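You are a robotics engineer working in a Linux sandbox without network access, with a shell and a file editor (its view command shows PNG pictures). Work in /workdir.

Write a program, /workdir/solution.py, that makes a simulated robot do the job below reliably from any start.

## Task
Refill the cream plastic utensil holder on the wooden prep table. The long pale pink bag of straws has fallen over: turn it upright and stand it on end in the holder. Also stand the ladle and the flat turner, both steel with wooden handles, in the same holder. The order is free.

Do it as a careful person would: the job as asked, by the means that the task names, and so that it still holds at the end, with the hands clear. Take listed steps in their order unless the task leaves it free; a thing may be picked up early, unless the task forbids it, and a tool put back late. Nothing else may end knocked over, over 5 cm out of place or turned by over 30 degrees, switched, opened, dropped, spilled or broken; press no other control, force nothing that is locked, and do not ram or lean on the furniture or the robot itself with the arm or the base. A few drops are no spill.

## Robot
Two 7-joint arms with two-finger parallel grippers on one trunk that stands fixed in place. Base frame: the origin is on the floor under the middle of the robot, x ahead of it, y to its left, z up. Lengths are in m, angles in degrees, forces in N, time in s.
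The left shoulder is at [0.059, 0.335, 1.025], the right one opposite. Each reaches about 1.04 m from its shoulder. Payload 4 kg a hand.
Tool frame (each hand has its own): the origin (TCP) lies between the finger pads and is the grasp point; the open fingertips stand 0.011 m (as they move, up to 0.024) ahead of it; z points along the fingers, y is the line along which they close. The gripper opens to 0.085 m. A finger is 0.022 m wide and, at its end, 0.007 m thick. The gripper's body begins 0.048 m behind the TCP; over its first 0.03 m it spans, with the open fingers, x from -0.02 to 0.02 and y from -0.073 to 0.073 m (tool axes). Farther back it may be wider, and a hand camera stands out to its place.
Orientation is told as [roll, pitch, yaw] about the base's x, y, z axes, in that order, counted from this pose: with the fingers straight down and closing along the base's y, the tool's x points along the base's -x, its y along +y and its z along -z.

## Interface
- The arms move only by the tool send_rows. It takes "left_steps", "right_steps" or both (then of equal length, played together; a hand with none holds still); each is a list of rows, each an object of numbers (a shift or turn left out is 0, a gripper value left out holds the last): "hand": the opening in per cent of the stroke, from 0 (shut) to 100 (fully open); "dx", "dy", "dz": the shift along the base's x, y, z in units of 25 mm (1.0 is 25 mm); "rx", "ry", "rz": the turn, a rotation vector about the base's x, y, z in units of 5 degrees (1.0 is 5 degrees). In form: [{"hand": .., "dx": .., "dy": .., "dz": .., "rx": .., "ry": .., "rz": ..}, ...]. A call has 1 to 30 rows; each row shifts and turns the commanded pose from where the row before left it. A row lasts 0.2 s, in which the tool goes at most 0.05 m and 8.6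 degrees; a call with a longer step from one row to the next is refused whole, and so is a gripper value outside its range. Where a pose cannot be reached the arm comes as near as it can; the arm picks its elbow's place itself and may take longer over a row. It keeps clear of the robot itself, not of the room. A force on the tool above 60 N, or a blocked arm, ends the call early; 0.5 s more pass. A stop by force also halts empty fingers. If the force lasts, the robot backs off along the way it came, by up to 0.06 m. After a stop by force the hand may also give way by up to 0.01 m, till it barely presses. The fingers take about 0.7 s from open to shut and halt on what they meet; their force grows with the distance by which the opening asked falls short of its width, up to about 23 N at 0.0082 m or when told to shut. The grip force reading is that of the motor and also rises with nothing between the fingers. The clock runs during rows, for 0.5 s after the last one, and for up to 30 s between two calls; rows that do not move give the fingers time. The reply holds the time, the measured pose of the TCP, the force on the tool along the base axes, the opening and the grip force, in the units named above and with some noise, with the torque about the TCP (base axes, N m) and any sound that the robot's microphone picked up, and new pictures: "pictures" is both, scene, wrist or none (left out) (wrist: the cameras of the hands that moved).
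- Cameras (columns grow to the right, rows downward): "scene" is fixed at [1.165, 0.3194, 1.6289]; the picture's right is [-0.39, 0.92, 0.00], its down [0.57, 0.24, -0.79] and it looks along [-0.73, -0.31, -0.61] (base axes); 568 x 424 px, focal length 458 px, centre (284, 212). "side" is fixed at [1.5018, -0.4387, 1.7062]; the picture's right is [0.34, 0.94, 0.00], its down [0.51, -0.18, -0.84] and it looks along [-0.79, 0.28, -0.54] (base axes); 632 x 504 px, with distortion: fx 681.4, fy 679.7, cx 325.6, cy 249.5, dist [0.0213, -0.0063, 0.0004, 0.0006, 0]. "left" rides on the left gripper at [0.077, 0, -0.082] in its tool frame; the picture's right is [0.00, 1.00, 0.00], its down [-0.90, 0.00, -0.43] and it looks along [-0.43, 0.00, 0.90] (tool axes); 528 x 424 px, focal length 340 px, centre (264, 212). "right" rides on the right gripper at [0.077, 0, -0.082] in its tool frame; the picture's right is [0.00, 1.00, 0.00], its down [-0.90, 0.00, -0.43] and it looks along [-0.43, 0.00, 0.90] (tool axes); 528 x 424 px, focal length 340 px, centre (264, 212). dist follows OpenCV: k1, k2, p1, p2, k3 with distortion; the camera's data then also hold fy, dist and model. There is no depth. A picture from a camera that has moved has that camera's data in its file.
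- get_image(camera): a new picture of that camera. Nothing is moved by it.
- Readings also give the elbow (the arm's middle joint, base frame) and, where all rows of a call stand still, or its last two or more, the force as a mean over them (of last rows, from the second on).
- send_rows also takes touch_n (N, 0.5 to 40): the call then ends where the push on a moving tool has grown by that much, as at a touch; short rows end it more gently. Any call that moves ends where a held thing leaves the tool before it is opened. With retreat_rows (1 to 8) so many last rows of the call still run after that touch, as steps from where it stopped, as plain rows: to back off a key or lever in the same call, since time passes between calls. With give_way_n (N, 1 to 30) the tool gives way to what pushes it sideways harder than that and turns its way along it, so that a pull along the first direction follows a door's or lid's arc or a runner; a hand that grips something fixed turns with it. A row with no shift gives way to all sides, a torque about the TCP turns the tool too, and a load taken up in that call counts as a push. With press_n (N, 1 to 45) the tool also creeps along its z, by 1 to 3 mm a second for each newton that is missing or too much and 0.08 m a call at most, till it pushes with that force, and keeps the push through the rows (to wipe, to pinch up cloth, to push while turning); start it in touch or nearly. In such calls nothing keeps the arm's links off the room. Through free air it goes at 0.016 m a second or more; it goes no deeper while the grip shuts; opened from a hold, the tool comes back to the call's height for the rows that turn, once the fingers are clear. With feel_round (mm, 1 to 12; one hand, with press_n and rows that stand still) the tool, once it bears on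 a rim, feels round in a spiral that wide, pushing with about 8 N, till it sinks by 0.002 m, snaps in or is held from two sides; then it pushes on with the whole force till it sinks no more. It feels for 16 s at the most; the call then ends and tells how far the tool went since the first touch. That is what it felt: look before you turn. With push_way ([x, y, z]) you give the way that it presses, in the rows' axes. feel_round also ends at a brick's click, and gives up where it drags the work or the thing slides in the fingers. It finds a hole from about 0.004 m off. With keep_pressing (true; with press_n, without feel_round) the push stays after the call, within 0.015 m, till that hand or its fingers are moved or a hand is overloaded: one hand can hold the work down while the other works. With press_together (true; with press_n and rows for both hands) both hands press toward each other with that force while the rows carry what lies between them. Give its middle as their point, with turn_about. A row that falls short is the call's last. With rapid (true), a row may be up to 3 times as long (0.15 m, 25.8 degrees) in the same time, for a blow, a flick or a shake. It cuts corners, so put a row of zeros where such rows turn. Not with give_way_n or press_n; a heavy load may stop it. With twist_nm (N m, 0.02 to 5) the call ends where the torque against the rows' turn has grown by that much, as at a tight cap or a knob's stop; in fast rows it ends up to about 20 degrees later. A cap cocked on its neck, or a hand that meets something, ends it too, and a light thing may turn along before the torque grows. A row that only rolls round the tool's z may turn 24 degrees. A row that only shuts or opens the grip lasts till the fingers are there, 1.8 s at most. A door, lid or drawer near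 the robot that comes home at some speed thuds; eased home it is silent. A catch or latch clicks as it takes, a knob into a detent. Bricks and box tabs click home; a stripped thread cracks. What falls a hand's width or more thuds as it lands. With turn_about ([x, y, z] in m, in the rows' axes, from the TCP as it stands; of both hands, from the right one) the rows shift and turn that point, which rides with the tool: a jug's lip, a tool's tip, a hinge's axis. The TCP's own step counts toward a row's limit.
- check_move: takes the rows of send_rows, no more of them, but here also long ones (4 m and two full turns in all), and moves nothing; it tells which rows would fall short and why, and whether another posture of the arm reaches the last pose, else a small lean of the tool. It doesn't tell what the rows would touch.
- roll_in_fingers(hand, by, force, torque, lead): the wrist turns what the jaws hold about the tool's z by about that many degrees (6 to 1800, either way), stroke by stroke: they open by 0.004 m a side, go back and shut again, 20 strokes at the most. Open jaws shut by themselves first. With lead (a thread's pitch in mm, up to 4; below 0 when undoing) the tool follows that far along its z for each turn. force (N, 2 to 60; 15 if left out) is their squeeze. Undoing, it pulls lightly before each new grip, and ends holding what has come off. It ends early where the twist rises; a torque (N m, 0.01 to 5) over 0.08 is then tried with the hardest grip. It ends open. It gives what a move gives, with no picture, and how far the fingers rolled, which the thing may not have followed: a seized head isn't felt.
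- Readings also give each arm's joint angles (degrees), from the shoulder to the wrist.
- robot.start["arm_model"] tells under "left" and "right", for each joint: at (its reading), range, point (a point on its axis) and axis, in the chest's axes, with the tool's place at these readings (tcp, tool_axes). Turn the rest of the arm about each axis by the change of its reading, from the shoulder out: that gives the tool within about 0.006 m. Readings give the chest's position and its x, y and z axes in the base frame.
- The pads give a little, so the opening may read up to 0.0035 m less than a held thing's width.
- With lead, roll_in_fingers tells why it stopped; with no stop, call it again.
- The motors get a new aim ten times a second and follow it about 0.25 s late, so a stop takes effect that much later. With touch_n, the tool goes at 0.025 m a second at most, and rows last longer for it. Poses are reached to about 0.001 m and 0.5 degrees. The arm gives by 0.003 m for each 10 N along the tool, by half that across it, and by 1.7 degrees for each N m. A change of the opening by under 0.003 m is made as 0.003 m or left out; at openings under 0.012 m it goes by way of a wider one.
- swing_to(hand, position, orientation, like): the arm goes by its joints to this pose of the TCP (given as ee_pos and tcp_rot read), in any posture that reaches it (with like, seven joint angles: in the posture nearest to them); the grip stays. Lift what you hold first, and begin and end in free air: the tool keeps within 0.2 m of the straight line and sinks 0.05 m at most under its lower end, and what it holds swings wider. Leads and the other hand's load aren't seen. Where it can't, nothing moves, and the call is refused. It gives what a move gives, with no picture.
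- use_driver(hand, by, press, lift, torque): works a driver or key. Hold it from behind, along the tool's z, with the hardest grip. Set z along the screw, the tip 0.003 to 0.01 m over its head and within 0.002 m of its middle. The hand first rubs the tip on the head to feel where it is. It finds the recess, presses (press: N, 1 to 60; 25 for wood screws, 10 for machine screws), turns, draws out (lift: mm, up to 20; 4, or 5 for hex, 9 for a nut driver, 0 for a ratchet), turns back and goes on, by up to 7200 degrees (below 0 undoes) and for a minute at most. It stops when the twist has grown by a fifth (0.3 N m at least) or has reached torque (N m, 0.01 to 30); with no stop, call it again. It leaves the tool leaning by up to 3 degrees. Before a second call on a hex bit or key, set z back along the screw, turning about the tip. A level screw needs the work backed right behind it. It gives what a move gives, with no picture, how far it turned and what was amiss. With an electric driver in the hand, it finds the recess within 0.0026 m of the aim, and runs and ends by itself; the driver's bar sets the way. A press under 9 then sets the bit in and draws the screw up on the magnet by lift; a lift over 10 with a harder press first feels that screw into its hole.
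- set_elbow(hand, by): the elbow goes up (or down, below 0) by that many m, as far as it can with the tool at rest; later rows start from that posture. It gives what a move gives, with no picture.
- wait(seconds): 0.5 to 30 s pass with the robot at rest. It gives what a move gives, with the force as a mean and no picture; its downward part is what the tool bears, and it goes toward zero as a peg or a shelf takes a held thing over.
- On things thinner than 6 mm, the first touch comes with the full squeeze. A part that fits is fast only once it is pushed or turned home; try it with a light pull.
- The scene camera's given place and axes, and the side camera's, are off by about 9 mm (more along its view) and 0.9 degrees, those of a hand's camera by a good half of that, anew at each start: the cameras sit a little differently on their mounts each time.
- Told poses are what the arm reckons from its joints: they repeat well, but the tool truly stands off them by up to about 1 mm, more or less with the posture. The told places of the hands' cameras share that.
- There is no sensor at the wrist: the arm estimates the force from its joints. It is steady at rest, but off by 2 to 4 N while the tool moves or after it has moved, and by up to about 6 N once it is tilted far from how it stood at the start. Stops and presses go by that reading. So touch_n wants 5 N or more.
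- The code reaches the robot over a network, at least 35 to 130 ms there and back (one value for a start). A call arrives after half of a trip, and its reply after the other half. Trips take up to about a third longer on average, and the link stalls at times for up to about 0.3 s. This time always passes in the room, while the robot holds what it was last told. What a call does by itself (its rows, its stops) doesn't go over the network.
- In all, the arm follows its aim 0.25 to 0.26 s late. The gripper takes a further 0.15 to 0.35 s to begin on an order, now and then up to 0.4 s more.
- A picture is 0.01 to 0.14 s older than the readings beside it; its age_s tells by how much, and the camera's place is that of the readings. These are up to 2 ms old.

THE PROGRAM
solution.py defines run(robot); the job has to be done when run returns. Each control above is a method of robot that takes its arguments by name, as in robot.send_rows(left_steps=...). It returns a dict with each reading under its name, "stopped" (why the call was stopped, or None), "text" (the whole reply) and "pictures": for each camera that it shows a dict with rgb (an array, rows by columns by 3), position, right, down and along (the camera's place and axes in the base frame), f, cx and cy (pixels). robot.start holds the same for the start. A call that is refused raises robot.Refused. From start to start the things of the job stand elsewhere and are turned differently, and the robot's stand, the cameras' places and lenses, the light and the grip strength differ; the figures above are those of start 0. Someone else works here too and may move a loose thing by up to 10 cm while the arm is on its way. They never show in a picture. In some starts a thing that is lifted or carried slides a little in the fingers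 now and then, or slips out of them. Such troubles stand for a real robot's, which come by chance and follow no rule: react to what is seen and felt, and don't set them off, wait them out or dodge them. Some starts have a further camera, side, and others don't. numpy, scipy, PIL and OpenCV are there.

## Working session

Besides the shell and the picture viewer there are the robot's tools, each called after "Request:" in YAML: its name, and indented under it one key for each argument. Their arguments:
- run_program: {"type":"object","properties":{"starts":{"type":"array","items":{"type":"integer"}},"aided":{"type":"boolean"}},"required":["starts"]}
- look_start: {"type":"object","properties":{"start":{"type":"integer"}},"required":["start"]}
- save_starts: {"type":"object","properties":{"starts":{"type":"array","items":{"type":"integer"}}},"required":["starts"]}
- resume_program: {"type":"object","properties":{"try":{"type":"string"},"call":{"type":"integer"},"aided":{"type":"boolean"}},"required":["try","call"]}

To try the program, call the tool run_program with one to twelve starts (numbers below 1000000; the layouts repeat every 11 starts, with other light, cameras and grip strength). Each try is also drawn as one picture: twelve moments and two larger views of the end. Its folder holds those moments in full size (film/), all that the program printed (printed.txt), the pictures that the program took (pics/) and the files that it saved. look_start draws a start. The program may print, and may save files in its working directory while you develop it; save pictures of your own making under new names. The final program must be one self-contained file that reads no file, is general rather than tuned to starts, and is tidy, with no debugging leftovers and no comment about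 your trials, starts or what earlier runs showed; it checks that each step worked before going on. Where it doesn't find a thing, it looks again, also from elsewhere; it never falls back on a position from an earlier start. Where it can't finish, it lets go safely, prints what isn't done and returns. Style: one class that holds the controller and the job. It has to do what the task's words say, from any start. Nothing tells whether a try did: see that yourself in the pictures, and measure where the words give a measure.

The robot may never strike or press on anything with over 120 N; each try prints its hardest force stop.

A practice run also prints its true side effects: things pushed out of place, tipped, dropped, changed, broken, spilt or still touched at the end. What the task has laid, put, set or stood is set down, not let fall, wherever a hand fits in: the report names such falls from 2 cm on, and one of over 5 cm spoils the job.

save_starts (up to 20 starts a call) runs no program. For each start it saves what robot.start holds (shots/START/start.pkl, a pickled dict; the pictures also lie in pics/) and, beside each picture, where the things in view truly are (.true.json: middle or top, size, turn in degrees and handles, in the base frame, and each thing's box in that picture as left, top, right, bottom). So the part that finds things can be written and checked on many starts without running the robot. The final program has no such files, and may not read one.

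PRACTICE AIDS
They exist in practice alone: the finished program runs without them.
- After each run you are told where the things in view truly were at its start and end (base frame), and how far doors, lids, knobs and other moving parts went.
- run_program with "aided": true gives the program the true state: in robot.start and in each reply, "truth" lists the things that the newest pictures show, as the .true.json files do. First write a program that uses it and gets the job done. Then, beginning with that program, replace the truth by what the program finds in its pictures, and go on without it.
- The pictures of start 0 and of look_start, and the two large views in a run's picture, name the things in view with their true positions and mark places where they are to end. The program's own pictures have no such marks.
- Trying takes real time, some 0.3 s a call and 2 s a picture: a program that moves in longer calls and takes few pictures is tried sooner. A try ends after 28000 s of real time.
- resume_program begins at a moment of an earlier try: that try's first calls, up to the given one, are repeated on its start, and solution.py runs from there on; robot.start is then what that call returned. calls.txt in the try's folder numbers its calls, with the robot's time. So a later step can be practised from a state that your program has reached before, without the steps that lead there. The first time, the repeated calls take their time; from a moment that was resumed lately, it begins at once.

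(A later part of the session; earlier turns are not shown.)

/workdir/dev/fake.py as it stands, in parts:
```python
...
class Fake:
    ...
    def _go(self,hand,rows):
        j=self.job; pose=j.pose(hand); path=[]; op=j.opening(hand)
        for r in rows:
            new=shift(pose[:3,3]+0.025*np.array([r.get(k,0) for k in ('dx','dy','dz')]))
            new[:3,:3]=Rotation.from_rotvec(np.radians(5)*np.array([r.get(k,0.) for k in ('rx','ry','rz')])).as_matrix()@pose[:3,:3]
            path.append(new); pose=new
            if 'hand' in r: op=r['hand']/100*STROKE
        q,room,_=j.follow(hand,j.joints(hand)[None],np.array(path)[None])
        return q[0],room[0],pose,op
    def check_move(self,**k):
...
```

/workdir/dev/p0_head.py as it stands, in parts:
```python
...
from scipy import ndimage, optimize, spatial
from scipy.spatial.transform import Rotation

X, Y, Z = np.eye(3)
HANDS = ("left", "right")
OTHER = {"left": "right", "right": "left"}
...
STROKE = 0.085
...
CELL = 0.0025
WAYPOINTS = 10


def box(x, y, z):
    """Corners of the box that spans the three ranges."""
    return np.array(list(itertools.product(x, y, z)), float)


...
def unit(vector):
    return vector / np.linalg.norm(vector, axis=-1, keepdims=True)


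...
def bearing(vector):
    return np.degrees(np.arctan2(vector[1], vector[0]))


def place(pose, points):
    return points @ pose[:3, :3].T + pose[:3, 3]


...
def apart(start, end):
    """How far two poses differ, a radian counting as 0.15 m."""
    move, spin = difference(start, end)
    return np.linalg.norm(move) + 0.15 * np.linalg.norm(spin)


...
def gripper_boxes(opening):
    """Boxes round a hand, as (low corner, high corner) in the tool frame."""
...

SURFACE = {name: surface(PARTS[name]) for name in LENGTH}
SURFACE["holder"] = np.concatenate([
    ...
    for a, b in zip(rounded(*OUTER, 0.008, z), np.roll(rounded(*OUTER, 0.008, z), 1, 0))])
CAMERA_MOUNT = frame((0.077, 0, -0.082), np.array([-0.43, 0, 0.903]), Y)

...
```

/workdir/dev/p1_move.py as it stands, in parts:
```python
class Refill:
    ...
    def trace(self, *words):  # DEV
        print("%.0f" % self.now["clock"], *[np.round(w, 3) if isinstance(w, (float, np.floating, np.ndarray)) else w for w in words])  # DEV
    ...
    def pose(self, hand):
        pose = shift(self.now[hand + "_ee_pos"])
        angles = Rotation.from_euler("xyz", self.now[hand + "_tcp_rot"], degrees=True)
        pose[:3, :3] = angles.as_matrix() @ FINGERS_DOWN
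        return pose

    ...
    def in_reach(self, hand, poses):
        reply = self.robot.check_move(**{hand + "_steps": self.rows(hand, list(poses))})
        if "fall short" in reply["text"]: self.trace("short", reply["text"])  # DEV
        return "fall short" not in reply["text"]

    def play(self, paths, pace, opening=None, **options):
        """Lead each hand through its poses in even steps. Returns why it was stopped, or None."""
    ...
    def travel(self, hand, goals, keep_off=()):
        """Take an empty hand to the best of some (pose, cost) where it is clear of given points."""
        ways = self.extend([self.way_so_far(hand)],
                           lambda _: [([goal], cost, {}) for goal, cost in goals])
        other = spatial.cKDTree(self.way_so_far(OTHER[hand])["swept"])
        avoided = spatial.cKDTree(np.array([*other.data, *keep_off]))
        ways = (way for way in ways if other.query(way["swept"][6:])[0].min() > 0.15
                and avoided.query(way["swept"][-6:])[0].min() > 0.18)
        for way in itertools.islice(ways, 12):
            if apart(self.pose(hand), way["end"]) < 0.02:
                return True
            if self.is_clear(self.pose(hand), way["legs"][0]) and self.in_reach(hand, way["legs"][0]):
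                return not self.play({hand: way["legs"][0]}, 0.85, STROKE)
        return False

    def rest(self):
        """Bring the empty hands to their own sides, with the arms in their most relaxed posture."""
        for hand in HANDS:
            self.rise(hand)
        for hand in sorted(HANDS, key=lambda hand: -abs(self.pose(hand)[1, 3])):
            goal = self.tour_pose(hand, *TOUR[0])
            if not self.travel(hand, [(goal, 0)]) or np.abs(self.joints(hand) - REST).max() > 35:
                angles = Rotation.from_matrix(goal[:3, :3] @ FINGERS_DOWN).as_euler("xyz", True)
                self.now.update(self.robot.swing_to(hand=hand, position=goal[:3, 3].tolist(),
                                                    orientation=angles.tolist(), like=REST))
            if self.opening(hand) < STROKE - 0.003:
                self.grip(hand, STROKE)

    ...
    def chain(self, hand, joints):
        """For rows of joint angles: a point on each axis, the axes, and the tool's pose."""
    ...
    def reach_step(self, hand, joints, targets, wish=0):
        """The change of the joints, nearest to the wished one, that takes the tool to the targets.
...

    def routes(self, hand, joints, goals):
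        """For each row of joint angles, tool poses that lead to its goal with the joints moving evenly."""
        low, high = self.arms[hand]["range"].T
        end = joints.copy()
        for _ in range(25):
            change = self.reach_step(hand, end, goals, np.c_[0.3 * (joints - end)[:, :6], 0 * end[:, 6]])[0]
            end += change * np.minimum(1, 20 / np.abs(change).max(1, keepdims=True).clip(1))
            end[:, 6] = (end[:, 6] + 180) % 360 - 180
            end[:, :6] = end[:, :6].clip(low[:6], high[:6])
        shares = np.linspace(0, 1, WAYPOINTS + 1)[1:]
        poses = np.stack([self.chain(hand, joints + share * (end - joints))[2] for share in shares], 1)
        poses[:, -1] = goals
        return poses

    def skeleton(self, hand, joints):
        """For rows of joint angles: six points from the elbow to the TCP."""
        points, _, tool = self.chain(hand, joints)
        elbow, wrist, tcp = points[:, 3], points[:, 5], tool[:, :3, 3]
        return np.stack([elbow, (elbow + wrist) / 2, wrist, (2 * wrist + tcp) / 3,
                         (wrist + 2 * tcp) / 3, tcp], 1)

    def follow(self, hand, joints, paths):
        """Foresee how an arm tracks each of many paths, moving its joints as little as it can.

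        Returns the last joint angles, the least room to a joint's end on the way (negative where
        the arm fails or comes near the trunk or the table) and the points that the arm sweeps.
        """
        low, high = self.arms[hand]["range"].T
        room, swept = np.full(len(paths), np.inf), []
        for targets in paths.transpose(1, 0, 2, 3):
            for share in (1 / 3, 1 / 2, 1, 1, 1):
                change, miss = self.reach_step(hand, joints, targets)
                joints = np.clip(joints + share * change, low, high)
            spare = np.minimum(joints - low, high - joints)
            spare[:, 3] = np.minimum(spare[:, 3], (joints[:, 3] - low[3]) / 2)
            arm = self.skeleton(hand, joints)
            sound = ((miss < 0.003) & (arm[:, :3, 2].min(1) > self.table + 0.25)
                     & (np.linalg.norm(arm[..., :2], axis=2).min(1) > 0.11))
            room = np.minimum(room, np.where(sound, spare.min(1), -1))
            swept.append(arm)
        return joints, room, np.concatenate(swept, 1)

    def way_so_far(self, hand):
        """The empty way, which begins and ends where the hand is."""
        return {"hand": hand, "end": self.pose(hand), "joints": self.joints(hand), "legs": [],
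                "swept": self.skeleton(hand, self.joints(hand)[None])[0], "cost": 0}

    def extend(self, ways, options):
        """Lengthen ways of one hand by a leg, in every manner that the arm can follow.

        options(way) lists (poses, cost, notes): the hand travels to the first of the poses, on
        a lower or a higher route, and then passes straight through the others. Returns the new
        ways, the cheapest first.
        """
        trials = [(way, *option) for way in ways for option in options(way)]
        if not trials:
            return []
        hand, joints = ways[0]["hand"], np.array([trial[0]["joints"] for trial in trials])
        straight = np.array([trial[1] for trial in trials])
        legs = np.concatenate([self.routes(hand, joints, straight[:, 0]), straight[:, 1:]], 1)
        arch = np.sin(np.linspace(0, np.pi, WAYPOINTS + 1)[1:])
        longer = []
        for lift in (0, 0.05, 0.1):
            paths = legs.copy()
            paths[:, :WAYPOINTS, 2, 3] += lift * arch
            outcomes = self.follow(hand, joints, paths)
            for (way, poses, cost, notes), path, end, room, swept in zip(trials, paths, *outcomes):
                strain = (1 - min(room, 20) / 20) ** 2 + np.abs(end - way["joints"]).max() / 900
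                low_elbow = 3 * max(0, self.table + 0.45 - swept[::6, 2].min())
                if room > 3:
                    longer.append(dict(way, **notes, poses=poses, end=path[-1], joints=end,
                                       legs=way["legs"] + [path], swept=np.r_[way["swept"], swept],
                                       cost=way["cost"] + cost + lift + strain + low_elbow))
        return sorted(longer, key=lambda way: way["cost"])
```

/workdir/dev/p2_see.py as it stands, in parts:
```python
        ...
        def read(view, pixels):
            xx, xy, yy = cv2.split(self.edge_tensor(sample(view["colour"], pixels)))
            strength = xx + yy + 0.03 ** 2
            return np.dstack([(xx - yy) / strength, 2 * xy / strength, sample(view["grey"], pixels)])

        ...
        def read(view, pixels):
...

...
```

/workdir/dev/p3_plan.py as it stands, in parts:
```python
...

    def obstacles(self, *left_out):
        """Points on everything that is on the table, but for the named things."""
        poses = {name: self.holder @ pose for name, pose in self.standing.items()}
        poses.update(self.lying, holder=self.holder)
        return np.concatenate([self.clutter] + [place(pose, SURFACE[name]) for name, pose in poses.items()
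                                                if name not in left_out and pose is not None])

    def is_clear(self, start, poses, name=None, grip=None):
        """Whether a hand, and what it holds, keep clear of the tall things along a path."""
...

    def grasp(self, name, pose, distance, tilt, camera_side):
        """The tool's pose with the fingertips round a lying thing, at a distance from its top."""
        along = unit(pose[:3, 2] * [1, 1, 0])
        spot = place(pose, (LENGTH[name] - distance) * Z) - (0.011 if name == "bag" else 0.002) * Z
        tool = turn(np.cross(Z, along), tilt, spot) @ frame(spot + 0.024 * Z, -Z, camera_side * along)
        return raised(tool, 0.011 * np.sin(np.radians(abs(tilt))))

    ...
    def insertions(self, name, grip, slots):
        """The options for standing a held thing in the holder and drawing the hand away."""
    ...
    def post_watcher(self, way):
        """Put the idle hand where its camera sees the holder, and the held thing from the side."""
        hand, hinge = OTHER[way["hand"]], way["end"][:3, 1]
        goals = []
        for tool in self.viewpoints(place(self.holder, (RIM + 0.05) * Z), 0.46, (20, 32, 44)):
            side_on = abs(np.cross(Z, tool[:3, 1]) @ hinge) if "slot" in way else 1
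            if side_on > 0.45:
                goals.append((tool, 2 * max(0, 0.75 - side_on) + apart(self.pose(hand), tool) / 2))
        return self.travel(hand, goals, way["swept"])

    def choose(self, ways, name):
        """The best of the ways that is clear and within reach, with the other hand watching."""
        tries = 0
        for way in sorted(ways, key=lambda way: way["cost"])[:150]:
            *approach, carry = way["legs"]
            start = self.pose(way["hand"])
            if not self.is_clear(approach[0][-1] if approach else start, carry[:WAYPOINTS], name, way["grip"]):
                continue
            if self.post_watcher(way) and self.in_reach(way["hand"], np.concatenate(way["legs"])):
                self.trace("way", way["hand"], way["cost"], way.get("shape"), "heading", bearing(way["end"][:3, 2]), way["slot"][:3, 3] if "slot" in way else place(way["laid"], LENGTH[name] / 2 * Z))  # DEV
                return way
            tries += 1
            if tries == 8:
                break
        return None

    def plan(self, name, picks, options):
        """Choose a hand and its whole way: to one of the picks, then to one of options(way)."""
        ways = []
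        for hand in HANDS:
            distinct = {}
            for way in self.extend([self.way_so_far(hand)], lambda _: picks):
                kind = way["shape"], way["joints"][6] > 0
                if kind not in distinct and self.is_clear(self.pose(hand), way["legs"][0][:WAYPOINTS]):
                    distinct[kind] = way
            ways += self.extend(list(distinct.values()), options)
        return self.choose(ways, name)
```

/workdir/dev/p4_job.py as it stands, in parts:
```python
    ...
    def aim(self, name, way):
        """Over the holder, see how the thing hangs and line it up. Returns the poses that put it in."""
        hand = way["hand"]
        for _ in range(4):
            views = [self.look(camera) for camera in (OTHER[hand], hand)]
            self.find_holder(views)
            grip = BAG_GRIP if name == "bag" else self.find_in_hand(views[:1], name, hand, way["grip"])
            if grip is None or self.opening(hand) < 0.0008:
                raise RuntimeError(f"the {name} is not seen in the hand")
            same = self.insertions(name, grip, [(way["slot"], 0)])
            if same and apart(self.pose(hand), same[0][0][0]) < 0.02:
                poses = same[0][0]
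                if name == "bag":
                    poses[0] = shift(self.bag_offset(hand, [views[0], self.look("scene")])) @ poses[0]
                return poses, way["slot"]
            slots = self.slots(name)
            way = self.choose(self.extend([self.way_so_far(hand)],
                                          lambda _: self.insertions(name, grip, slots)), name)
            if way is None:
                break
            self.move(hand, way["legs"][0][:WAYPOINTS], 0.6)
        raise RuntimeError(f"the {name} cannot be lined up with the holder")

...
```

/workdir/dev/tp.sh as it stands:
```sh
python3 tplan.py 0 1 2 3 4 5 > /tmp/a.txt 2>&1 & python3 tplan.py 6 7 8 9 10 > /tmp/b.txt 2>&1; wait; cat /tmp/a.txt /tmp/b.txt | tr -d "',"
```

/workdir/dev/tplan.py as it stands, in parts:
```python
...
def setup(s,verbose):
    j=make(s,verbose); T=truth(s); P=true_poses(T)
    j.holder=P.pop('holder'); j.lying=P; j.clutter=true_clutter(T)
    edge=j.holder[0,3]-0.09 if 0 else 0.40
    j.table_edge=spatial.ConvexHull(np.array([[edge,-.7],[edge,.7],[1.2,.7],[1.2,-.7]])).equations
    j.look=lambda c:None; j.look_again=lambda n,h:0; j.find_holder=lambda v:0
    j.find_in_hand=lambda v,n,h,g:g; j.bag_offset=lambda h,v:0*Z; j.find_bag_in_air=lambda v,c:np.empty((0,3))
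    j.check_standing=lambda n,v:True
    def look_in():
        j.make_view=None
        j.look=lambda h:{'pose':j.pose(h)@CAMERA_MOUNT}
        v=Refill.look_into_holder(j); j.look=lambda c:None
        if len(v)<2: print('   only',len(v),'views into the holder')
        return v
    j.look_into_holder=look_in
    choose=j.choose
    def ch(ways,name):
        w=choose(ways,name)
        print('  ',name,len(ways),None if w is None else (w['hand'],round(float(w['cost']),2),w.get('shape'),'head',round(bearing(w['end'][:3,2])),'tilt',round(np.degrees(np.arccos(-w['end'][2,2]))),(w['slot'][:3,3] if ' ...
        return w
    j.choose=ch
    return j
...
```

```bash
cd /workdir/dev && python3 - <<'E'
s=open('tplan.py').read()
s=s.replace("    choose=j.choose\n","""    choose=j.choose; why=[]
    for fn in ('is_clear','post_watcher','in_reach'):
        def wrap(f,fn):
            def g(*a):
                r=f(*a)
                if not r and sys._getframe(1).f_code.co_name=='choose': why.append(fn[3])
                return r
            return g
        setattr(j,fn,wrap(getattr(j,fn),fn))
""")
s=s.replace("        w=choose(ways,name)\n","        why.clear(); w=choose(ways,name)\n").replace("print('  ',name,len(ways),","print('  ',name,len(ways),{k:why.count(k) for k in why} or '',")
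open('tplan.py','w').write(s)
E
python3 tplan.py 2 4 6 10 | tr -d "',"
```

```text
start 2
   bag 0  None
   bag 68  (right 1.52 (0.08 0 -1) head 0 tilt 0 [0.0 -0.03 0.0] 60)
   bag 2 {c: 2} None
   bag 30  (right 0.72 (0.1 15 -1) head -1 tilt 15 [0.0 0.03 0.0] 30)
   bag 0  None
   bag 21  (right 0.9 (0.08 0 -1) head 0 tilt 0 [0.0 -0.03 0.0] -30)
   ladle 47 {c: 1} (left 0.55 (0.035 20 1) head -30 tilt 62 [-0.024 -0.011 0.001] [-0.07 -0.12 0.99])
   turner 42 {c: 1} (left 0.59 (0.035 20 -1) head -15 tilt 76 [0.024 0.018 0.004] [0.03 0.1 0.99])
   clock 245 cpu 11.6 checks 61 [ladle turner]
start 4
   bag 0  None
   bag 86  (right 1.26 (0.1 0 1) head 0 tilt 0 [0.06 -0.03 0.0] -90)
   bag 3 {c: 1} (right 0.31 (0.023 0 1) head -34 tilt 35 [0.03 0.0 0.018] [0.09 0.0 1.0])
   ladle 118 {c: 4} (right 0.51 (0.035 20 -1) head 56 tilt 62 [-0.029 0.011 0.001] [0.0 0.14 0.99])
   turner 3 {c: 3} None
   turner 117  (left 1.25 (0.085 0 1) head 0 tilt 0 [0.06 0.15 0.0] 0)
   turner 61 {t: 8 c: 2} None
   turner 102  (left 0.25 (0.085 0 1) head 0 tilt 0 [0.0 0.03 0.0] 0)
   turner 68 {t: 8 c: 2} None
   turner 96  (left 0.24 (0.085 0 1) head 0 tilt 0 [0.0 -0.03 0.0] 0)
   clock 276 cpu 14.7 checks 75 [bag ladle]
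start 6
   bag 1 {c: 1} None
   bag 90  (right 0.31 (0.1 0 1) head 0 tilt 0 [-0.03 0.03 0.0] 0)
   bag 1 {c: 1} None
   bag 90  (right 0.24 (0.1 0 1) head 0 tilt 0 [0.0 0.03 0.0] 0)
   bag 1 {c: 1} None
   bag 90  (right 0.25 (0.1 0 1) head 0 tilt 0 [0.0 -0.03 0.0] 0)
   ladle 0  None
   ladle 68  (left 1.45 (0.085 0 1) head 0 tilt 0 [-0.06 0.15 0.0] 0)
   ladle 119  (left 0.28 (0.035 20 1) head 23 tilt 62 [0.024 0.011 0.001] [0.0 0.14 0.99])
   turner 102 {c: 16} (left 0.69 (0.035 10 1) head 23 tilt 74 [-0.034 0.019 0.004] [0.0 0.1 0.99])
   clock 262 cpu 8.6 checks 72 [ladle turner]
start 10
   bag 1 {c: 1} None
   bag 89  (right 0.57 (0.1 0 1) head 0 tilt 0 [-0.06 -0.0 0.0] -30)
   bag 2 {c: 1} (right 0.85 (0.023 0 1) head 107 tilt 35 [0.03 0.0 0.018] [0.09 0.0 1.0])
   ladle 46 {c: 5} (left 0.78 (0.035 20 -1) head 2 tilt 62 [-0.029 -0.01 0.001] [-0.04 -0.13 0.99])
   turner 53 {c: 3} (right 1.52 (0.035 20 -1) head 2 tilt 76 [-0.024 0.018 0.004] [0.03 0.1 0.99])
   clock 213 cpu 6.4 checks 54 [bag ladle turner]
```

```bash
cd /workdir/dev && python3 - <<'E'
s=open('p1_move.py').read()
old=s[s.index("        arch = np.sin("):s.index("            outcomes = self.follow(hand, joints, paths)")]
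s=s.replace(old,'''        shares = np.linspace(0, 1, WAYPOINTS + 1)[1:]
        heights = legs[:, :WAYPOINTS, 2, 3]
        summit = np.maximum([[trial[0]["end"][2, 3]] for trial in trials], heights[:, -1:])
        arch = np.minimum(1, 2.5 * np.minimum(shares, 1 - shares))
        longer = []
        for lift, toll in ((0, 0), (summit - heights, 0.05), (summit - heights + 0.05, 0.1)):
            paths = legs.copy()
            paths[:, :WAYPOINTS, 2, 3] += lift * arch
''').replace("cost + lift + strain","cost + toll + strain")
open('p1_move.py','w').write(s)
s=open('p3_plan.py').read()
s=s.replace("""            if side_on > 0.45:
                goals.append((tool, 2 * max(0, 0.75 - side_on) + apart(self.pose(hand), tool) / 2))
""","""            goals.append((tool, 3 * max(0, 0.75 - side_on)))
""")
s=s.replace("""        print""","""        print""")
s=s.replace("""                    distinct[kind] = way
""","""                    across = way["end"][1, 3] * (-1 if hand == "left" else 1)
                    distinct[kind] = dict(way, cost=way["cost"] + 5 * max(0, across))
""")
s=s.replace('''                kind = way["shape"], way["joints"][6] > 0
''','''                kind = way["shape"]
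''')
s=s.replace("""                self.trace("way",""","""                self.trace("watch", self.pose(OTHER[way["hand"]])[:3, 3], self.pose(OTHER[way["hand"]])[:3, 2], np.cross(Z, self.pose(OTHER[way["hand"]])[:3, 1]) @ way["end"][:3, 1])  # DEV
                self.trace("way",""")
open('p3_plan.py','w').write(s)
s=open('tplan.py').read()
s=s.replace("        return w\n","        if w and 'slot' in w: print('        watch',j.pose(OTHER[w['hand']])[:3,3].round(2),j.pose(OTHER[w['hand']])[:3,2].round(1),round(abs(np.cross(Z,j.pose(OTHER[w['hand']])[:3,1])@w['end'][:3,1]),2))\n        return w\n")
open('tplan.py','w').write(s)
E
sh tp.sh
```

```text
start 0
   bag 2 {c: 1} (right 0.25 (0.023 0 1) head 82 tilt 35 [0.03 0.0 0.018] [0.09 0.0 1.0])
        watch [0.16 0.1  1.19] [ 0.7 -0.2 -0.7] 0.99
   ladle 36  (left 0.42 (0.035 10 1) head -8 tilt 72 [-0.029 -0.011 0.001] [0.0 -0.14 0.99])
        watch [ 0.33 -0.22  1.26] [ 0.5  0.8 -0.3] 0.93
   turner 1  (left 2.54 (0.035 0 1) head 7 tilt 84 [0.034 -0.018 0.004] [0.03 -0.1 0.99])
        watch [ 0.33 -0.22  1.26] [ 0.5  0.8 -0.3] 0.8
   clock 180 cpu 4.0 checks 41 [bag ladle turner]
start 1
   bag 1 {c: 1} None
   bag 90  (right 0.31 (0.1 0 1) head 0 tilt 0 [-0.03 0.03 0.0] 0)
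   bag 2 {c: 1} (right 0.72 (0.023 0 1) head 95 tilt 35 [0.03 0.0 0.018] [0.09 0.0 1.0])
        watch [0.22 0.15 1.26] [ 0.5 -0.1 -0.8] 0.94
   ladle 41  (left 0.66 (0.035 20 1) head 5 tilt 62 [-0.029 -0.011 0.001] [0.0 -0.14 0.99])
        watch [ 0.36 -0.16  1.26] [ 0.5  0.8 -0.3] 0.82
   turner 0  None
   turner 90  (left 0.99 (0.085 -15 1) head -90 tilt 15 [0.0 0.15 0.0] 0)
   turner 45  (left 0.41 (0.035 20 1) head 5 tilt 76 [-0.029 0.019 0.004] [0.0 0.1 0.99])
        watch [ 0.36 -0.16  1.26] [ 0.5  0.8 -0.3] 0.82
   clock 251 cpu 7.7 checks 65 [bag ladle turner]
start 2
   bag 0  None
   bag 72  (right 1.52 (0.08 0 -1) head 0 tilt 0 [0.0 -0.03 0.0] 60)
   bag 2 {c: 1} (right 0.57 (0.023 0 1) head 90 tilt 35 [0.03 0.0 0.018] [0.09 0.0 1.0])
        watch [ 0.34 -0.1   1.26] [ 0.5 -0.1 -0.8] 0.97
   ladle 20 {c: 3} (left 0.86 (0.035 20 -1) head -15 tilt 62 [-0.029 -0.01 0.001] [-0.04 -0.13 0.99])
        watch [ 0.41 -0.37  1.26] [ 0.7  0.7 -0.3] 0.87
   turner 15 {c: 6} (left 1.9 (0.035 0 1) head 0 tilt 84 [0.034 -0.019 0.004] [0.0 -0.1 0.99])
        watch [ 0.41 -0.37  1.26] [ 0.7  0.7 -0.3] 0.71
   clock 234 cpu 8.2 checks 53 [bag ladle turner]
start 3
   bag 3  (right 0.2 (0.023 0 1) head 21 tilt 35 [0.03 0.0 0.018] [0.09 0.0 1.0])
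        watch [0.31 0.27 1.26] [ 0.7 -0.7 -0.3] 0.91
   ladle 0  None
   ladle 90  (left 0.7 (0.085 0 1) head 0 tilt 0 [0.0 0.12 0.0] 0)
   ladle 49 {c: 18} (left 0.8 (0.035 0 1) head -69 tilt 82 [-0.029 -0.011 0.001] [0.0 -0.14 0.99])
        watch [ 0.37 -0.17  1.26] [ 0.5  0.8 -0.3] 0.78
   turner 44 {c: 18 t: 1} (left 2.34 (0.035 0 1) head -54 tilt 84 [0.034 -0.018 0.004] [0.03 -0.1 0.99])
        watch [ 0.37 -0.17  1.26] [ 0.5  0.8 -0.3] 0.91
   clock 200 cpu 6.8 checks 54 [bag ladle turner]
start 4
   bag 0  None
   bag 90  (right 1.26 (0.1 0 1) head 0 tilt 0 [0.06 -0.03 0.0] -90)
   bag 2 {c: 1} (right 0.63 (0.023 0 1) head -34 tilt 35 [0.03 0.0 0.018] [0.09 0.0 1.0])
        watch [0.52 0.1  1.26] [ 0.  -0.9 -0.3] 0.83
   ladle 79 {c: 7} (right 1.01 (0.035 20 -1) head 56 tilt 62 [-0.029 0.011 0.001] [0.0 0.14 0.99])
        watch [0.36 0.1  1.19] [ 0.4 -0.6 -0.7] 0.9
   turner 3 {c: 1} (right 3.25 (0.035 0 1) head 41 tilt 84 [0.034 0.018 0.004] [0.03 0.1 0.99])
        watch [0.52 0.17 1.13] [-0.  -1.   0.1] 0.75
   clock 242 cpu 7.0 checks 53 [bag ladle turner]
start 5
   bag 3 {c: 1} (right 0.2 (0.023 0 1) head 41 tilt 35 [-0.03 0.0 0.018] [-0.09 0.0 1.0])
        watch [0.27 0.05 1.26] [ 0.5 -0.1 -0.8] 0.83
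   ladle 8  (left 0.63 (0.035 0 1) head -49 tilt 82 [0.029 0.011 0.001] [0.0 0.14 0.99])
        watch [ 0.35 -0.22  1.26] [ 0.7  0.7 -0.3] 1.0
   turner 43 {c: 16} (left 2.06 (0.035 10 1) head -34 tilt 74 [-0.034 0.018 0.004] [-0.03 0.1 0.99])
        watch [ 0.35 -0.22  1.26] [ 0.7  0.7 -0.3] 0.98
   clock 179 cpu 4.7 checks 42 [bag ladle turner]
start 6
   bag 1 {c: 1} None
   bag 90  (right 0.31 (0.1 0 1) head 0 tilt 0 [-0.03 0.03 0.0] 0)
   bag 1 {c: 1} None
   bag 90  (right 0.24 (0.1 0 1) head 0 tilt 0 [0.0 0.03 0.0] 0)
   bag 1 {c: 1} None
   bag 90  (right 0.25 (0.1 0 1) head 0 tilt 0 [0.0 -0.03 0.0] 0)
   ladle 0  None
   ladle 82  (left 1.45 (0.085 0 1) head 0 tilt 0 [-0.06 0.15 0.0] 0)
   ladle 79  (left 0.28 (0.035 20 1) head 23 tilt 62 [0.024 0.011 0.001] [0.0 0.14 0.99])
        watch [ 0.46 -0.22  1.26] [ 0.2  0.9 -0.3] 0.79
   turner 40 {c: 35} (left 2.27 (0.035 0 1) head 8 tilt 84 [-0.034 0.018 0.004] [0.03 0.1 0.99])
        watch [ 0.39 -0.19  1.26] [ 0.5  0.8 -0.3] 0.79
   clock 275 cpu 9.4 checks 72 [ladle turner]
start 7
   bag 2  (right 0.23 (0.023 0 1) head -7 tilt 35 [0.03 0.0 0.018] [0.09 0.0 1.0])
        watch [0.36 0.25 1.26] [ 0.5 -0.8 -0.3] 0.8
   ladle 17 {c: 10} (left 1.23 (0.035 0 1) head -82 tilt 82 [-0.024 -0.01 0.001] [0.04 -0.13 0.99])
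        watch [ 0.23 -0.07  1.26] [ 0.5  0.1 -0.8] 0.99
   turner 54 {c: 15} (right 1.96 (0.035 30 -1) head 98 tilt 54 [-0.029 0.018 0.004] [-0.03 0.1 0.99])
        watch [0.19 0.09 1.19] [ 0.7 -0.2 -0.7] 0.92
   clock 168 cpu 5.1 checks 43 [bag ladle turner]
start 8
   bag 2 {c: 1} (right 1.25 (0.023 0 1) head -43 tilt 35 [0.03 0.0 0.018] [0.09 0.0 1.0])
        watch [0.43 0.23 1.26] [ 0.2 -0.9 -0.3] 0.53
   ladle 19 {c: 5} (left 0.96 (0.035 20 -1) head 32 tilt 62 [-0.024 0.01 0.001] [0.04 0.13 0.99])
        watch [ 0.43 -0.31  1.26] [ 0.1  0.5 -0.8] 0.68
   turner 33 {c: 3} (left 2.49 (0.035 30 1) head 17 tilt 66 [-0.034 -0.018 0.004] [-0.05 -0.09 0.99])
        watch [ 0.37 -0.28  1.26] [ 0.5  0.8 -0.3] 0.68
   clock 197 cpu 5.0 checks 42 [bag ladle turner]
start 9
   bag 2 {c: 1} (right 1.17 (0.023 0 1) head -13 tilt 35 [0.03 0.0 0.018] [0.09 0.0 1.0])
        watch [0.5  0.24 1.26] [ 0.2 -0.9 -0.3] 0.88
   ladle 0  None
   ladle 90  (left 1.07 (0.085 0 1) head 0 tilt 0 [-0.06 0.06 0.0] 0)
   ladle 35 {c: 20 t: 1} (left 1.36 (0.035 0 1) head -88 tilt 82 [-0.024 -0.01 0.001] [0.04 -0.13 0.99])
        watch [ 0.29 -0.03  1.26] [ 0.5  0.  -0.8] 1.0
   turner 35 {c: 1} (left 0.92 (0.035 20 -1) head -88 tilt 76 [-0.034 0.018 0.004] [-0.03 0.1 0.99])
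        watch [ 0.29 -0.03  1.26] [ 0.5  0.  -0.8] 1.0
   clock 197 cpu 6.1 checks 54 [bag ladle turner]
start 10
   bag 1 {c: 1} None
   bag 90  (right 0.57 (0.1 0 1) head 0 tilt 0 [-0.06 -0.0 0.0] -30)
   bag 1 {c: 1} None
   bag 90  (right 0.63 (0.1 0 1) head 0 tilt 0 [-0.03 -0.0 0.0] 60)
   bag 2 {c: 1} (right 0.75 (0.023 0 1) head 107 tilt 35 [0.03 0.0 0.018] [0.09 0.0 1.0])
        watch [0.29 0.04 1.26] [ 0.5 -0.1 -0.8] 0.85
   ladle 18 {c: 18} None
   ladle 0  None
   TROUBLE ladle there is no way to take the ladle
   turner 69 {c: 7} (left 0.67 (0.035 0 1) head 2 tilt 84 [-0.029 -0.018 0.004] [-0.03 -0.1 0.99])
        watch [ 0.43 -0.27  1.26] [ 0.5  0.8 -0.3] 0.85
   clock 190 cpu 8.8 checks 52 [bag turner]
```

```bash
cd /workdir/dev && python3 - <<'E'
s=open('p0_head.py').read()
s=s.replace("WAYPOINTS = 10\n","WAYPOINTS = 12\n")
s=s.replace("SURFACE = {name:",'''def detours(route, start, shoulder):
    """Variants of a route, each with a cost: higher, nearer to the shoulder, turning sooner or later."""
    shares = np.linspace(0, 1, WAYPOINTS + 1)[1:]
    summit = max(start[2, 3], route[-1, 2, 3])
    arch = np.minimum(1, 3 * np.minimum(shares, 1 - shares))[:, None]
    inward = unit((shoulder - route[:, :3, 3]) * [1, 1, 0])
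    spins = Slerp([0, *shares], Rotation.from_matrix([start[:3, :3], *route[:, :3, :3]]))
    for rise, pull, haste in itertools.product((None, 0, 0.06), (0, 0.07, 0.14), (1, 0.65, 1.5)):
        poses = route.copy()
        poses[:, :3, :3] = spins(shares ** haste).as_matrix()
        poses[:, :3, 3] += arch * pull * inward
        if rise is not None:
            poses[:, 2, 3] += arch[:, 0] * np.maximum(0, summit + rise - route[:, 2, 3])
        yield poses, pull + 0.04 * (haste != 1) + (0 if rise is None else 0.04 + rise)


def distance_field(obstacles):
    """A function that tells, to about a centimetre, how far points are from the obstacles."""
    def index(points):
        cells = np.rint((points - [0.1, -0.9, 0.7]) / 0.01).astype(int).clip(0, np.array(free.shape) - 1)
        return tuple(np.moveaxis(cells, -1, 0))

    free = np.ones((90, 180, 55), bool)
    free[index(obstacles)] = False
    field = ndimage.distance_transform_edt(free, 0.01)
    return lambda points: field[index(points)]


SURFACE = {name:''')
s=s.replace("import Rotation\n","import Rotation, Slerp\n")
s=s.replace("CAMERA_MOUNT = ","HAND_CORNERS = np.concatenate([box(*span.T) for span in (*gripper_boxes(STROKE), gripper_boxes(0)[0])])\nCAMERA_MOUNT = ")
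open('p0_head.py','w').write(s)

s=open('p1_move.py').read()
a=s.index("    def routes("); b=s.index("    def skeleton(")
s=s[:a]+'''    def postures(self, hand, joints, goals):
        """For each row of joint angles, the nearest posture that reaches its goal, or comes near it."""
        low, high = self.arms[hand]["range"].T
        end = joints.copy()
        for _ in range(25):
            change = self.reach_step(hand, end, goals, 0.3 * (joints - end) * (np.arange(7) < 6))[0]
            end += change * np.minimum(1, 20 / np.abs(change).max(1, keepdims=True).clip(1))
            end[:, 6] = (end[:, 6] + 180) % 360 - 180
            end[:, :6] = end[:, :6].clip(low[:6], high[:6])
        return end

'''+s[b:]
a=s.index("    def follow("); 
s=s[:a]+'''    def follow(self, hand, joints, paths):
        """Foresee how an arm tracks each of many paths, moving its joints as little as it can.

        Returns the last joint angles, a cost for the strain on the way (infinite where the arm
        fails or comes near the trunk or the table) and the points that the arm sweeps.
        """
        low, high = self.arms[hand]["range"].T
        strain, swept = np.zeros(len(paths)), []
        for targets in paths.transpose(1, 0, 2, 3):
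            for share in (1 / 3, 1 / 2, 1, 1, 1):
                change, miss = self.reach_step(hand, joints, targets)
                joints = np.clip(joints + share * change, low, high)
            spare = np.minimum(joints - low, high - joints)
            room = np.minimum(spare.min(1), (joints[:, 3] - low[3]) / 2)
            arm = self.skeleton(hand, joints)
            sound = ((miss < 0.003) & (room > 3) & (arm[:, :3, 2].min(1) > self.table + 0.25)
                     & (np.linalg.norm(arm[..., :2], axis=2).min(1) > 0.11))
            cost = np.maximum(0, 1 - room / 20) ** 2 + 3 * np.maximum(0, self.table + 0.45 - arm[:, 0, 2])
            strain = np.maximum(strain, np.where(sound, cost, np.inf))
            swept.append(arm)
        return joints, strain, np.concatenate(swept, 1)

    def way_so_far(self, hand):
        """The empty way, which begins and ends where the hand is."""
        return {"hand": hand, "end": self.pose(hand), "joints": self.joints(hand), "legs": [],
                "swept": self.skeleton(hand, self.joints(hand)[None])[0], "cost": 0}

    def extend(self, ways, options, held=None):
        """Lengthen ways of one hand by a leg that the arm can follow and that touches nothing.

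        options(way) lists (poses, cost, notes): the hand travels to the first of the poses and
        then passes straight through the others. Returns the best few new ways, cheapest first.
        """
        trials = [dict(way, **notes, start=way["end"], poses=np.array(poses), cost=way["cost"] + cost)
                  for way in ways for poses, cost, notes in options(way)]
        if not trials:
            return []
        hand, joints = ways[0]["hand"], np.array([trial["joints"] for trial in trials])
        straight = np.array([trial["poses"] for trial in trials])
        ends = self.postures(hand, joints, straight[:, 0])
        effort = np.abs(ends - joints).max(1) / 600
        outlook = self.follow(hand, ends, straight)[1] + effort + [trial["cost"] for trial in trials]
        candidates = []
        for i in np.argsort(outlook)[:min(16, np.isfinite(outlook).sum())]:
            route = self.chain(hand, np.linspace(joints[i], ends[i], WAYPOINTS + 1)[1:])[2]
            route[-1] = straight[i, 0]
            candidates += [(i, np.r_[poses, straight[i, 1:]], toll + effort[i] + trials[i]["cost"])
                           for poses, toll in detours(route, trials[i]["start"], self.arms[hand]["point"][1])]
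        if not candidates:
            return []
        origins, paths, costs = map(np.array, zip(*candidates))
        ends, strain, swept = self.follow(hand, joints[origins], paths)
        distance = distance_field(self.obstacles(held))
        best = {}
        for k in np.argsort(costs + strain)[:np.isfinite(strain).sum()]:
            way = trials[origins[k]]
            if origins[k] not in best and self.is_clear(way, paths[k, :WAYPOINTS], held, distance):
                best[origins[k]] = dict(way, end=paths[k, -1], joints=ends[k], cost=costs[k] + strain[k],
                                        legs=way["legs"] + [paths[k]], swept=np.r_[way["swept"], swept[k]])
        return list(best.values())

    @staticmethod
    def is_clear(way, route, held, distance):
        """Whether the hand, and what it holds, keep their distance from the obstacles on a route."""
        body = HAND_CORNERS if held is None else np.r_[HAND_CORNERS, place(way["grip"], SURFACE[held][::3])]
        points = np.array([place(pose, body) for pose in (way["start"], *route)])
        gaps = distance(np.concatenate([points, (points[1:] + points[:-1]) / 2])).min(1)
        return gaps.min() >= min(0.025, gaps[0], gaps[WAYPOINTS])
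'''
old=s[s.index("        ways = (way for way in ways if other"):s.index("    def rest(")]
s=s.replace(s[s.index('        ways = self.extend([self.way_so_far(hand)],\n                           lambda _: [([goal]'):s.index("    def rest(")],'''        other = spatial.cKDTree(self.way_so_far(OTHER[hand])["swept"])
        avoided = spatial.cKDTree(np.array([*other.data, *keep_off]))
        options = [([goal], cost, {}) for goal, cost in goals
                   if avoided.query(place(goal, np.outer([0, -0.1, -0.2, -0.3], Z)))[0].min() > 0.18]
        for way in self.extend([self.way_so_far(hand)], lambda _: options):
            if apart(self.pose(hand), way["end"]) < 0.02:
                return True
            if (other.query(way["swept"][6:])[0].min() > 0.15 and avoided.query(way["swept"][-6:])[0].min() > 0.17
                    and self.in_reach(hand, way["legs"][0])):
                return not self.play({hand: way["legs"][0]}, 0.85, STROKE)
        return False

''')
open('p1_move.py','w').write(s)

s=open('p3_plan.py').read()
a=s.index("    def obstacles("); b=s.index("    def grasp(")
s=s[:a]+'''    def obstacles(self, *left_out):
        """Points on everything that is known to be on the table, but for the named things."""
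        poses = {name: self.holder @ pose for name, pose in self.standing.items()}
        poses.update(self.lying, holder=self.holder)
        return np.concatenate([self.clutter] + [place(pose, SURFACE[name]) for name, pose in poses.items()
                                                if name not in left_out and pose is not None])

'''+s[b:]
a=s.index("    def choose("); 
s=s[:a]+'''    def choose(self, ways):
        """The best of the ways that is within reach, with the other hand posted to watch."""
        for way in sorted(ways, key=lambda way: way["cost"])[:8]:
            if self.post_watcher(way) and self.in_reach(way["hand"], np.concatenate(way["legs"])):
                self.trace("watch", self.pose(OTHER[way["hand"]])[:3, 3], self.pose(OTHER[way["hand"]])[:3, 2], np.cross(Z, self.pose(OTHER[way["hand"]])[:3, 1]) @ way["end"][:3, 1])  # DEV
                self.trace("way", way["hand"], way["cost"], way.get("shape"), "heading", bearing(way["end"][:3, 2]), way["slot"][:3, 3] if "slot" in way else place(way["laid"], 0.12 * Z))  # DEV
                return way
        return None

    def plan(self, name, picks, options):
        """Choose a hand and its whole way: to one of the picks, then to one of options(way)."""
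        ways = []
        for hand, side in zip(HANDS, (1, -1)):
            own = [(poses, cost + 5 * max(0, -side * poses[1][1, 3]), notes) for poses, cost, notes in picks]
            ways += self.extend(self.extend([self.way_so_far(hand)], lambda _: own), options, name)
        return self.choose(ways)
'''
open('p3_plan.py','w').write(s)
s=open('p4_job.py').read()
s=s.replace("lambda _: self.insertions(name, grip, slots)), name)","lambda _: self.insertions(name, grip, slots), name))")
open('p4_job.py','w').write(s)
s=open('fake.py').read()
s=s.replace("return q[0],room[0],pose,op","return q[0],(-1 if np.linalg.norm(_[0,5::6]-np.array(path)[:,:3,3],axis=1).max()>0.003 else 1),pose,op")
open('fake.py','w').write(s)
s=open('tplan.py').read()
s=s.replace("def ch(ways,name):","def ch(ways):\n        name=j.cur").replace("choose(ways,name)","choose(ways)").replace("('is_clear','post_watcher'","('post_watcher'")
open('tplan.py','w').write(s)
E
sh tp.sh
```

```text
start 0
   bag 1  (right 0.29 (0.023 0 1) head 82 tilt 35 [0.03 0.0 0.018] [0.09 0.0 1.0])
        watch [0.16 0.1  1.19] [ 0.7 -0.2 -0.7] 0.99
   ladle 17  (left 0.57 (0.035 10 1) head -8 tilt 72 [-0.029 -0.011 0.001] [0.0 -0.14 0.99])
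        watch [ 0.33 -0.22  1.26] [ 0.5  0.8 -0.3] 0.93
   turner 0  None
   turner 16  (left 0.6 (0.085 0 1) head 0 tilt 0 [0.0 0.09 0.0] 0)
   turner 12  (left 0.79 (0.035 30 1) head -8 tilt 66 [-0.029 0.019 0.004] [0.0 0.1 0.99])
        watch [ 0.33 -0.22  1.26] [ 0.5  0.8 -0.3] 0.93
   clock 214 cpu 7.3 checks 52 [bag ladle turner]
start 1
   bag 1  (right 0.85 (0.023 0 1) head 95 tilt 35 [0.03 0.0 0.018] [0.09 0.0 1.0])
        watch [0.27 0.14 1.31] [ 0.3 -0.1 -0.9] 0.94
   ladle 16  (left 0.81 (0.035 20 1) head 5 tilt 62 [-0.029 -0.011 0.001] [0.0 -0.14 0.99])
        watch [ 0.36 -0.16  1.26] [ 0.5  0.8 -0.3] 0.82
   turner 0  None
   turner 16  (left 1.04 (0.085 -15 1) head -90 tilt 15 [0.0 0.15 0.0] 0)
   turner 12  (left 0.82 (0.035 30 1) head 5 tilt 66 [-0.029 0.019 0.004] [0.0 0.1 0.99])
        watch [ 0.36 -0.16  1.26] [ 0.5  0.8 -0.3] 0.82
   clock 217 cpu 7.2 checks 53 [bag ladle turner]
start 2
   bag 0  None
   bag 16  (right 1.73 (0.08 0 -1) head 0 tilt 0 [0.0 -0.03 0.0] 60)
   bag 1  (right 0.38 (0.023 0 1) head 90 tilt 35 [0.03 0.0 0.018] [0.09 0.0 1.0])
        watch [ 0.37 -0.03  1.26] [ 0.5 -0.3 -0.8] 0.87
   ladle 26  (left 0.61 (0.035 10 1) head 0 tilt 72 [-0.029 -0.011 0.001] [0.0 -0.14 0.99])
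        watch [ 0.47 -0.42  1.26] [ 0.5  0.8 -0.3] 0.87
   turner 8  (left 2.2 (0.035 20 -1) head -30 tilt 76 [-0.024 0.018 0.004] [0.05 0.09 0.99])
        watch [ 0.37 -0.31  1.26] [ 0.8  0.5 -0.3] 0.87
   clock 215 cpu 8.4 checks 53 [bag ladle turner]
start 3
   bag 1  (right 0.36 (0.023 0 1) head 21 tilt 35 [0.03 0.0 0.018] [0.09 0.0 1.0])
        watch [0.31 0.27 1.26] [ 0.7 -0.7 -0.3] 0.91
   ladle 0  None
   ladle 16  (left 0.76 (0.085 0 1) head 0 tilt 0 [0.0 0.12 0.0] 0)
   ladle 6  (left 0.46 (0.035 20 1) head -69 tilt 62 [-0.029 -0.011 0.001] [0.0 -0.14 0.99])
        watch [ 0.37 -0.17  1.26] [ 0.5  0.8 -0.3] 0.78
   turner 12  (left 2.4 (0.035 10 1) head -54 tilt 74 [0.034 -0.018 0.004] [0.03 -0.1 0.99])
        watch [ 0.37 -0.17  1.26] [ 0.5  0.8 -0.3] 0.91
   clock 199 cpu 7.6 checks 54 [bag ladle turner]
start 4
   bag 0  None
   bag 16  (right 1.36 (0.1 0 1) head 0 tilt 0 [0.06 -0.03 0.0] -90)
   bag 1  (right 0.54 (0.023 0 1) head -34 tilt 35 [0.03 0.0 0.018] [0.09 0.0 1.0])
        watch [0.52 0.1  1.26] [-0.  -0.9 -0.3] 0.83
   ladle 16  (right 1.18 (0.035 20 -1) head 56 tilt 62 [-0.029 0.011 0.001] [0.0 0.14 0.99])
        watch [0.36 0.1  1.19] [ 0.4 -0.6 -0.7] 0.9
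   turner 2  (right 3.68 (0.035 0 1) head 41 tilt 84 [0.034 0.018 0.004] [0.03 0.1 0.99])
        watch [0.52 0.17 1.13] [-0.  -1.   0.1] 0.75
   clock 242 cpu 7.7 checks 53 [bag ladle turner]
start 5
   bag 1  (right 0.32 (0.023 0 1) head 41 tilt 35 [-0.03 0.0 0.018] [-0.09 0.0 1.0])
        watch [0.27 0.05 1.26] [ 0.5 -0.1 -0.8] 0.83
   ladle 6  (left 0.82 (0.035 0 1) head -49 tilt 82 [0.029 0.011 0.001] [0.0 0.14 0.99])
        watch [ 0.41 -0.27  1.26] [ 0.5  0.8 -0.3] 0.95
   turner 10  (left 1.43 (0.035 30 1) head -49 tilt 66 [0.029 -0.019 0.004] [0.0 -0.1 0.99])
        watch [ 0.41 -0.27  1.26] [ 0.5  0.8 -0.3] 0.95
   clock 175 cpu 5.2 checks 42 [bag ladle turner]
start 6
   bag 1  (right 1.49 (0.023 0 1) head 113 tilt 35 [-0.03 0.0 0.018] [-0.09 0.0 1.0])
        watch [0.31 0.11 1.31] [ 0.3 -0.1 -0.9] 0.79
   ladle 0  None
   ladle 16  (left 1.51 (0.085 0 1) head 0 tilt 0 [-0.06 0.15 0.0] 0)
   ladle 16  (left 0.45 (0.035 20 1) head 23 tilt 62 [0.029 0.011 0.001] [0.0 0.14 0.99])
        watch [ 0.46 -0.22  1.26] [ 0.2  0.9 -0.3] 0.79
   turner 1  (left 2.96 (0.035 20 -1) head -7 tilt 64 [-0.024 0.018 0.004] [0.05 0.09 0.99])
        watch [ 0.39 -0.19  1.26] [ 0.5  0.8 -0.3] 0.92
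   clock 208 cpu 7.7 checks 54 [bag ladle turner]
start 7
   bag 1  (right 0.41 (0.023 0 1) head -7 tilt 35 [0.03 0.0 0.018] [0.09 0.0 1.0])
        watch [0.36 0.25 1.26] [ 0.5 -0.8 -0.3] 0.8
   ladle 11  (left 1.68 (0.035 10 1) head -67 tilt 72 [-0.024 -0.011 0.001] [0.07 -0.12 0.99])
        watch [ 0.36 -0.23  1.26] [ 0.5  0.8 -0.3] 0.8
   turner 15  (right 2.71 (0.035 30 -1) head 98 tilt 54 [-0.034 0.018 0.004] [-0.03 0.1 0.99])
        watch [0.19 0.09 1.19] [ 0.7 -0.2 -0.7] 0.92
   clock 170 cpu 5.9 checks 43 [bag ladle turner]
start 8
   bag 1  (right 0.91 (0.023 0 1) head -43 tilt 35 [0.03 0.0 0.018] [0.09 0.0 1.0])
        watch [0.43 0.23 1.26] [ 0.2 -0.9 -0.3] 0.53
   ladle 1  (left 1.41 (0.035 30 1) head 17 tilt 52 [-0.024 0.011 0.001] [0.07 0.12 0.99])
        watch [ 0.37 -0.28  1.26] [ 0.5  0.8 -0.3] 0.68
   turner 30  (left 1.01 (0.035 20 1) head 17 tilt 76 [-0.034 -0.018 0.004] [-0.05 -0.09 0.99])
        watch [ 0.37 -0.28  1.26] [ 0.5  0.8 -0.3] 0.68
   clock 187 cpu 5.3 checks 42 [bag ladle turner]
start 9
   bag 1  (right 0.93 (0.023 0 1) head -13 tilt 35 [0.03 0.0 0.018] [0.09 0.0 1.0])
        watch [0.5  0.24 1.26] [ 0.2 -0.9 -0.3] 0.88
   ladle 0  None
   ladle 16  (left 1.12 (0.085 0 1) head 0 tilt 0 [-0.06 0.06 0.0] 0)
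   ladle 3  (left 0.96 (0.035 10 1) head 47 tilt 72 [-0.024 0.011 0.001] [0.07 0.12 0.99])
        watch [ 0.49 -0.34  1.19] [ 0.2  0.7 -0.7] 0.47
   turner 9  (left 2.08 (0.035 30 1) head -103 tilt 54 [-0.034 -0.019 0.004] [0.0 -0.1 0.99])
        watch [ 0.3  -0.1   1.26] [ 0.5  0.1 -0.8] 0.88
   clock 219 cpu 6.5 checks 53 [bag ladle turner]
start 10
   bag 1  (right 1.33 (0.023 0 1) head 107 tilt 35 [0.03 0.0 0.018] [0.09 0.0 1.0])
        watch [0.29 0.04 1.26] [ 0.5 -0.1 -0.8] 0.85
   ladle 3  (left 1.4 (0.035 10 1) head 2 tilt 72 [-0.029 -0.01 0.001] [-0.04 -0.13 0.99])
        watch [ 0.43 -0.27  1.26] [ 0.5  0.8 -0.3] 0.85
   turner 22  (left 1.4 (0.035 20 1) head 2 tilt 76 [-0.024 0.018 0.004] [0.03 0.1 0.99])
        watch [ 0.43 -0.27  1.26] [ 0.5  0.8 -0.3] 0.85
   clock 181 cpu 5.2 checks 42 [bag ladle turner]
```

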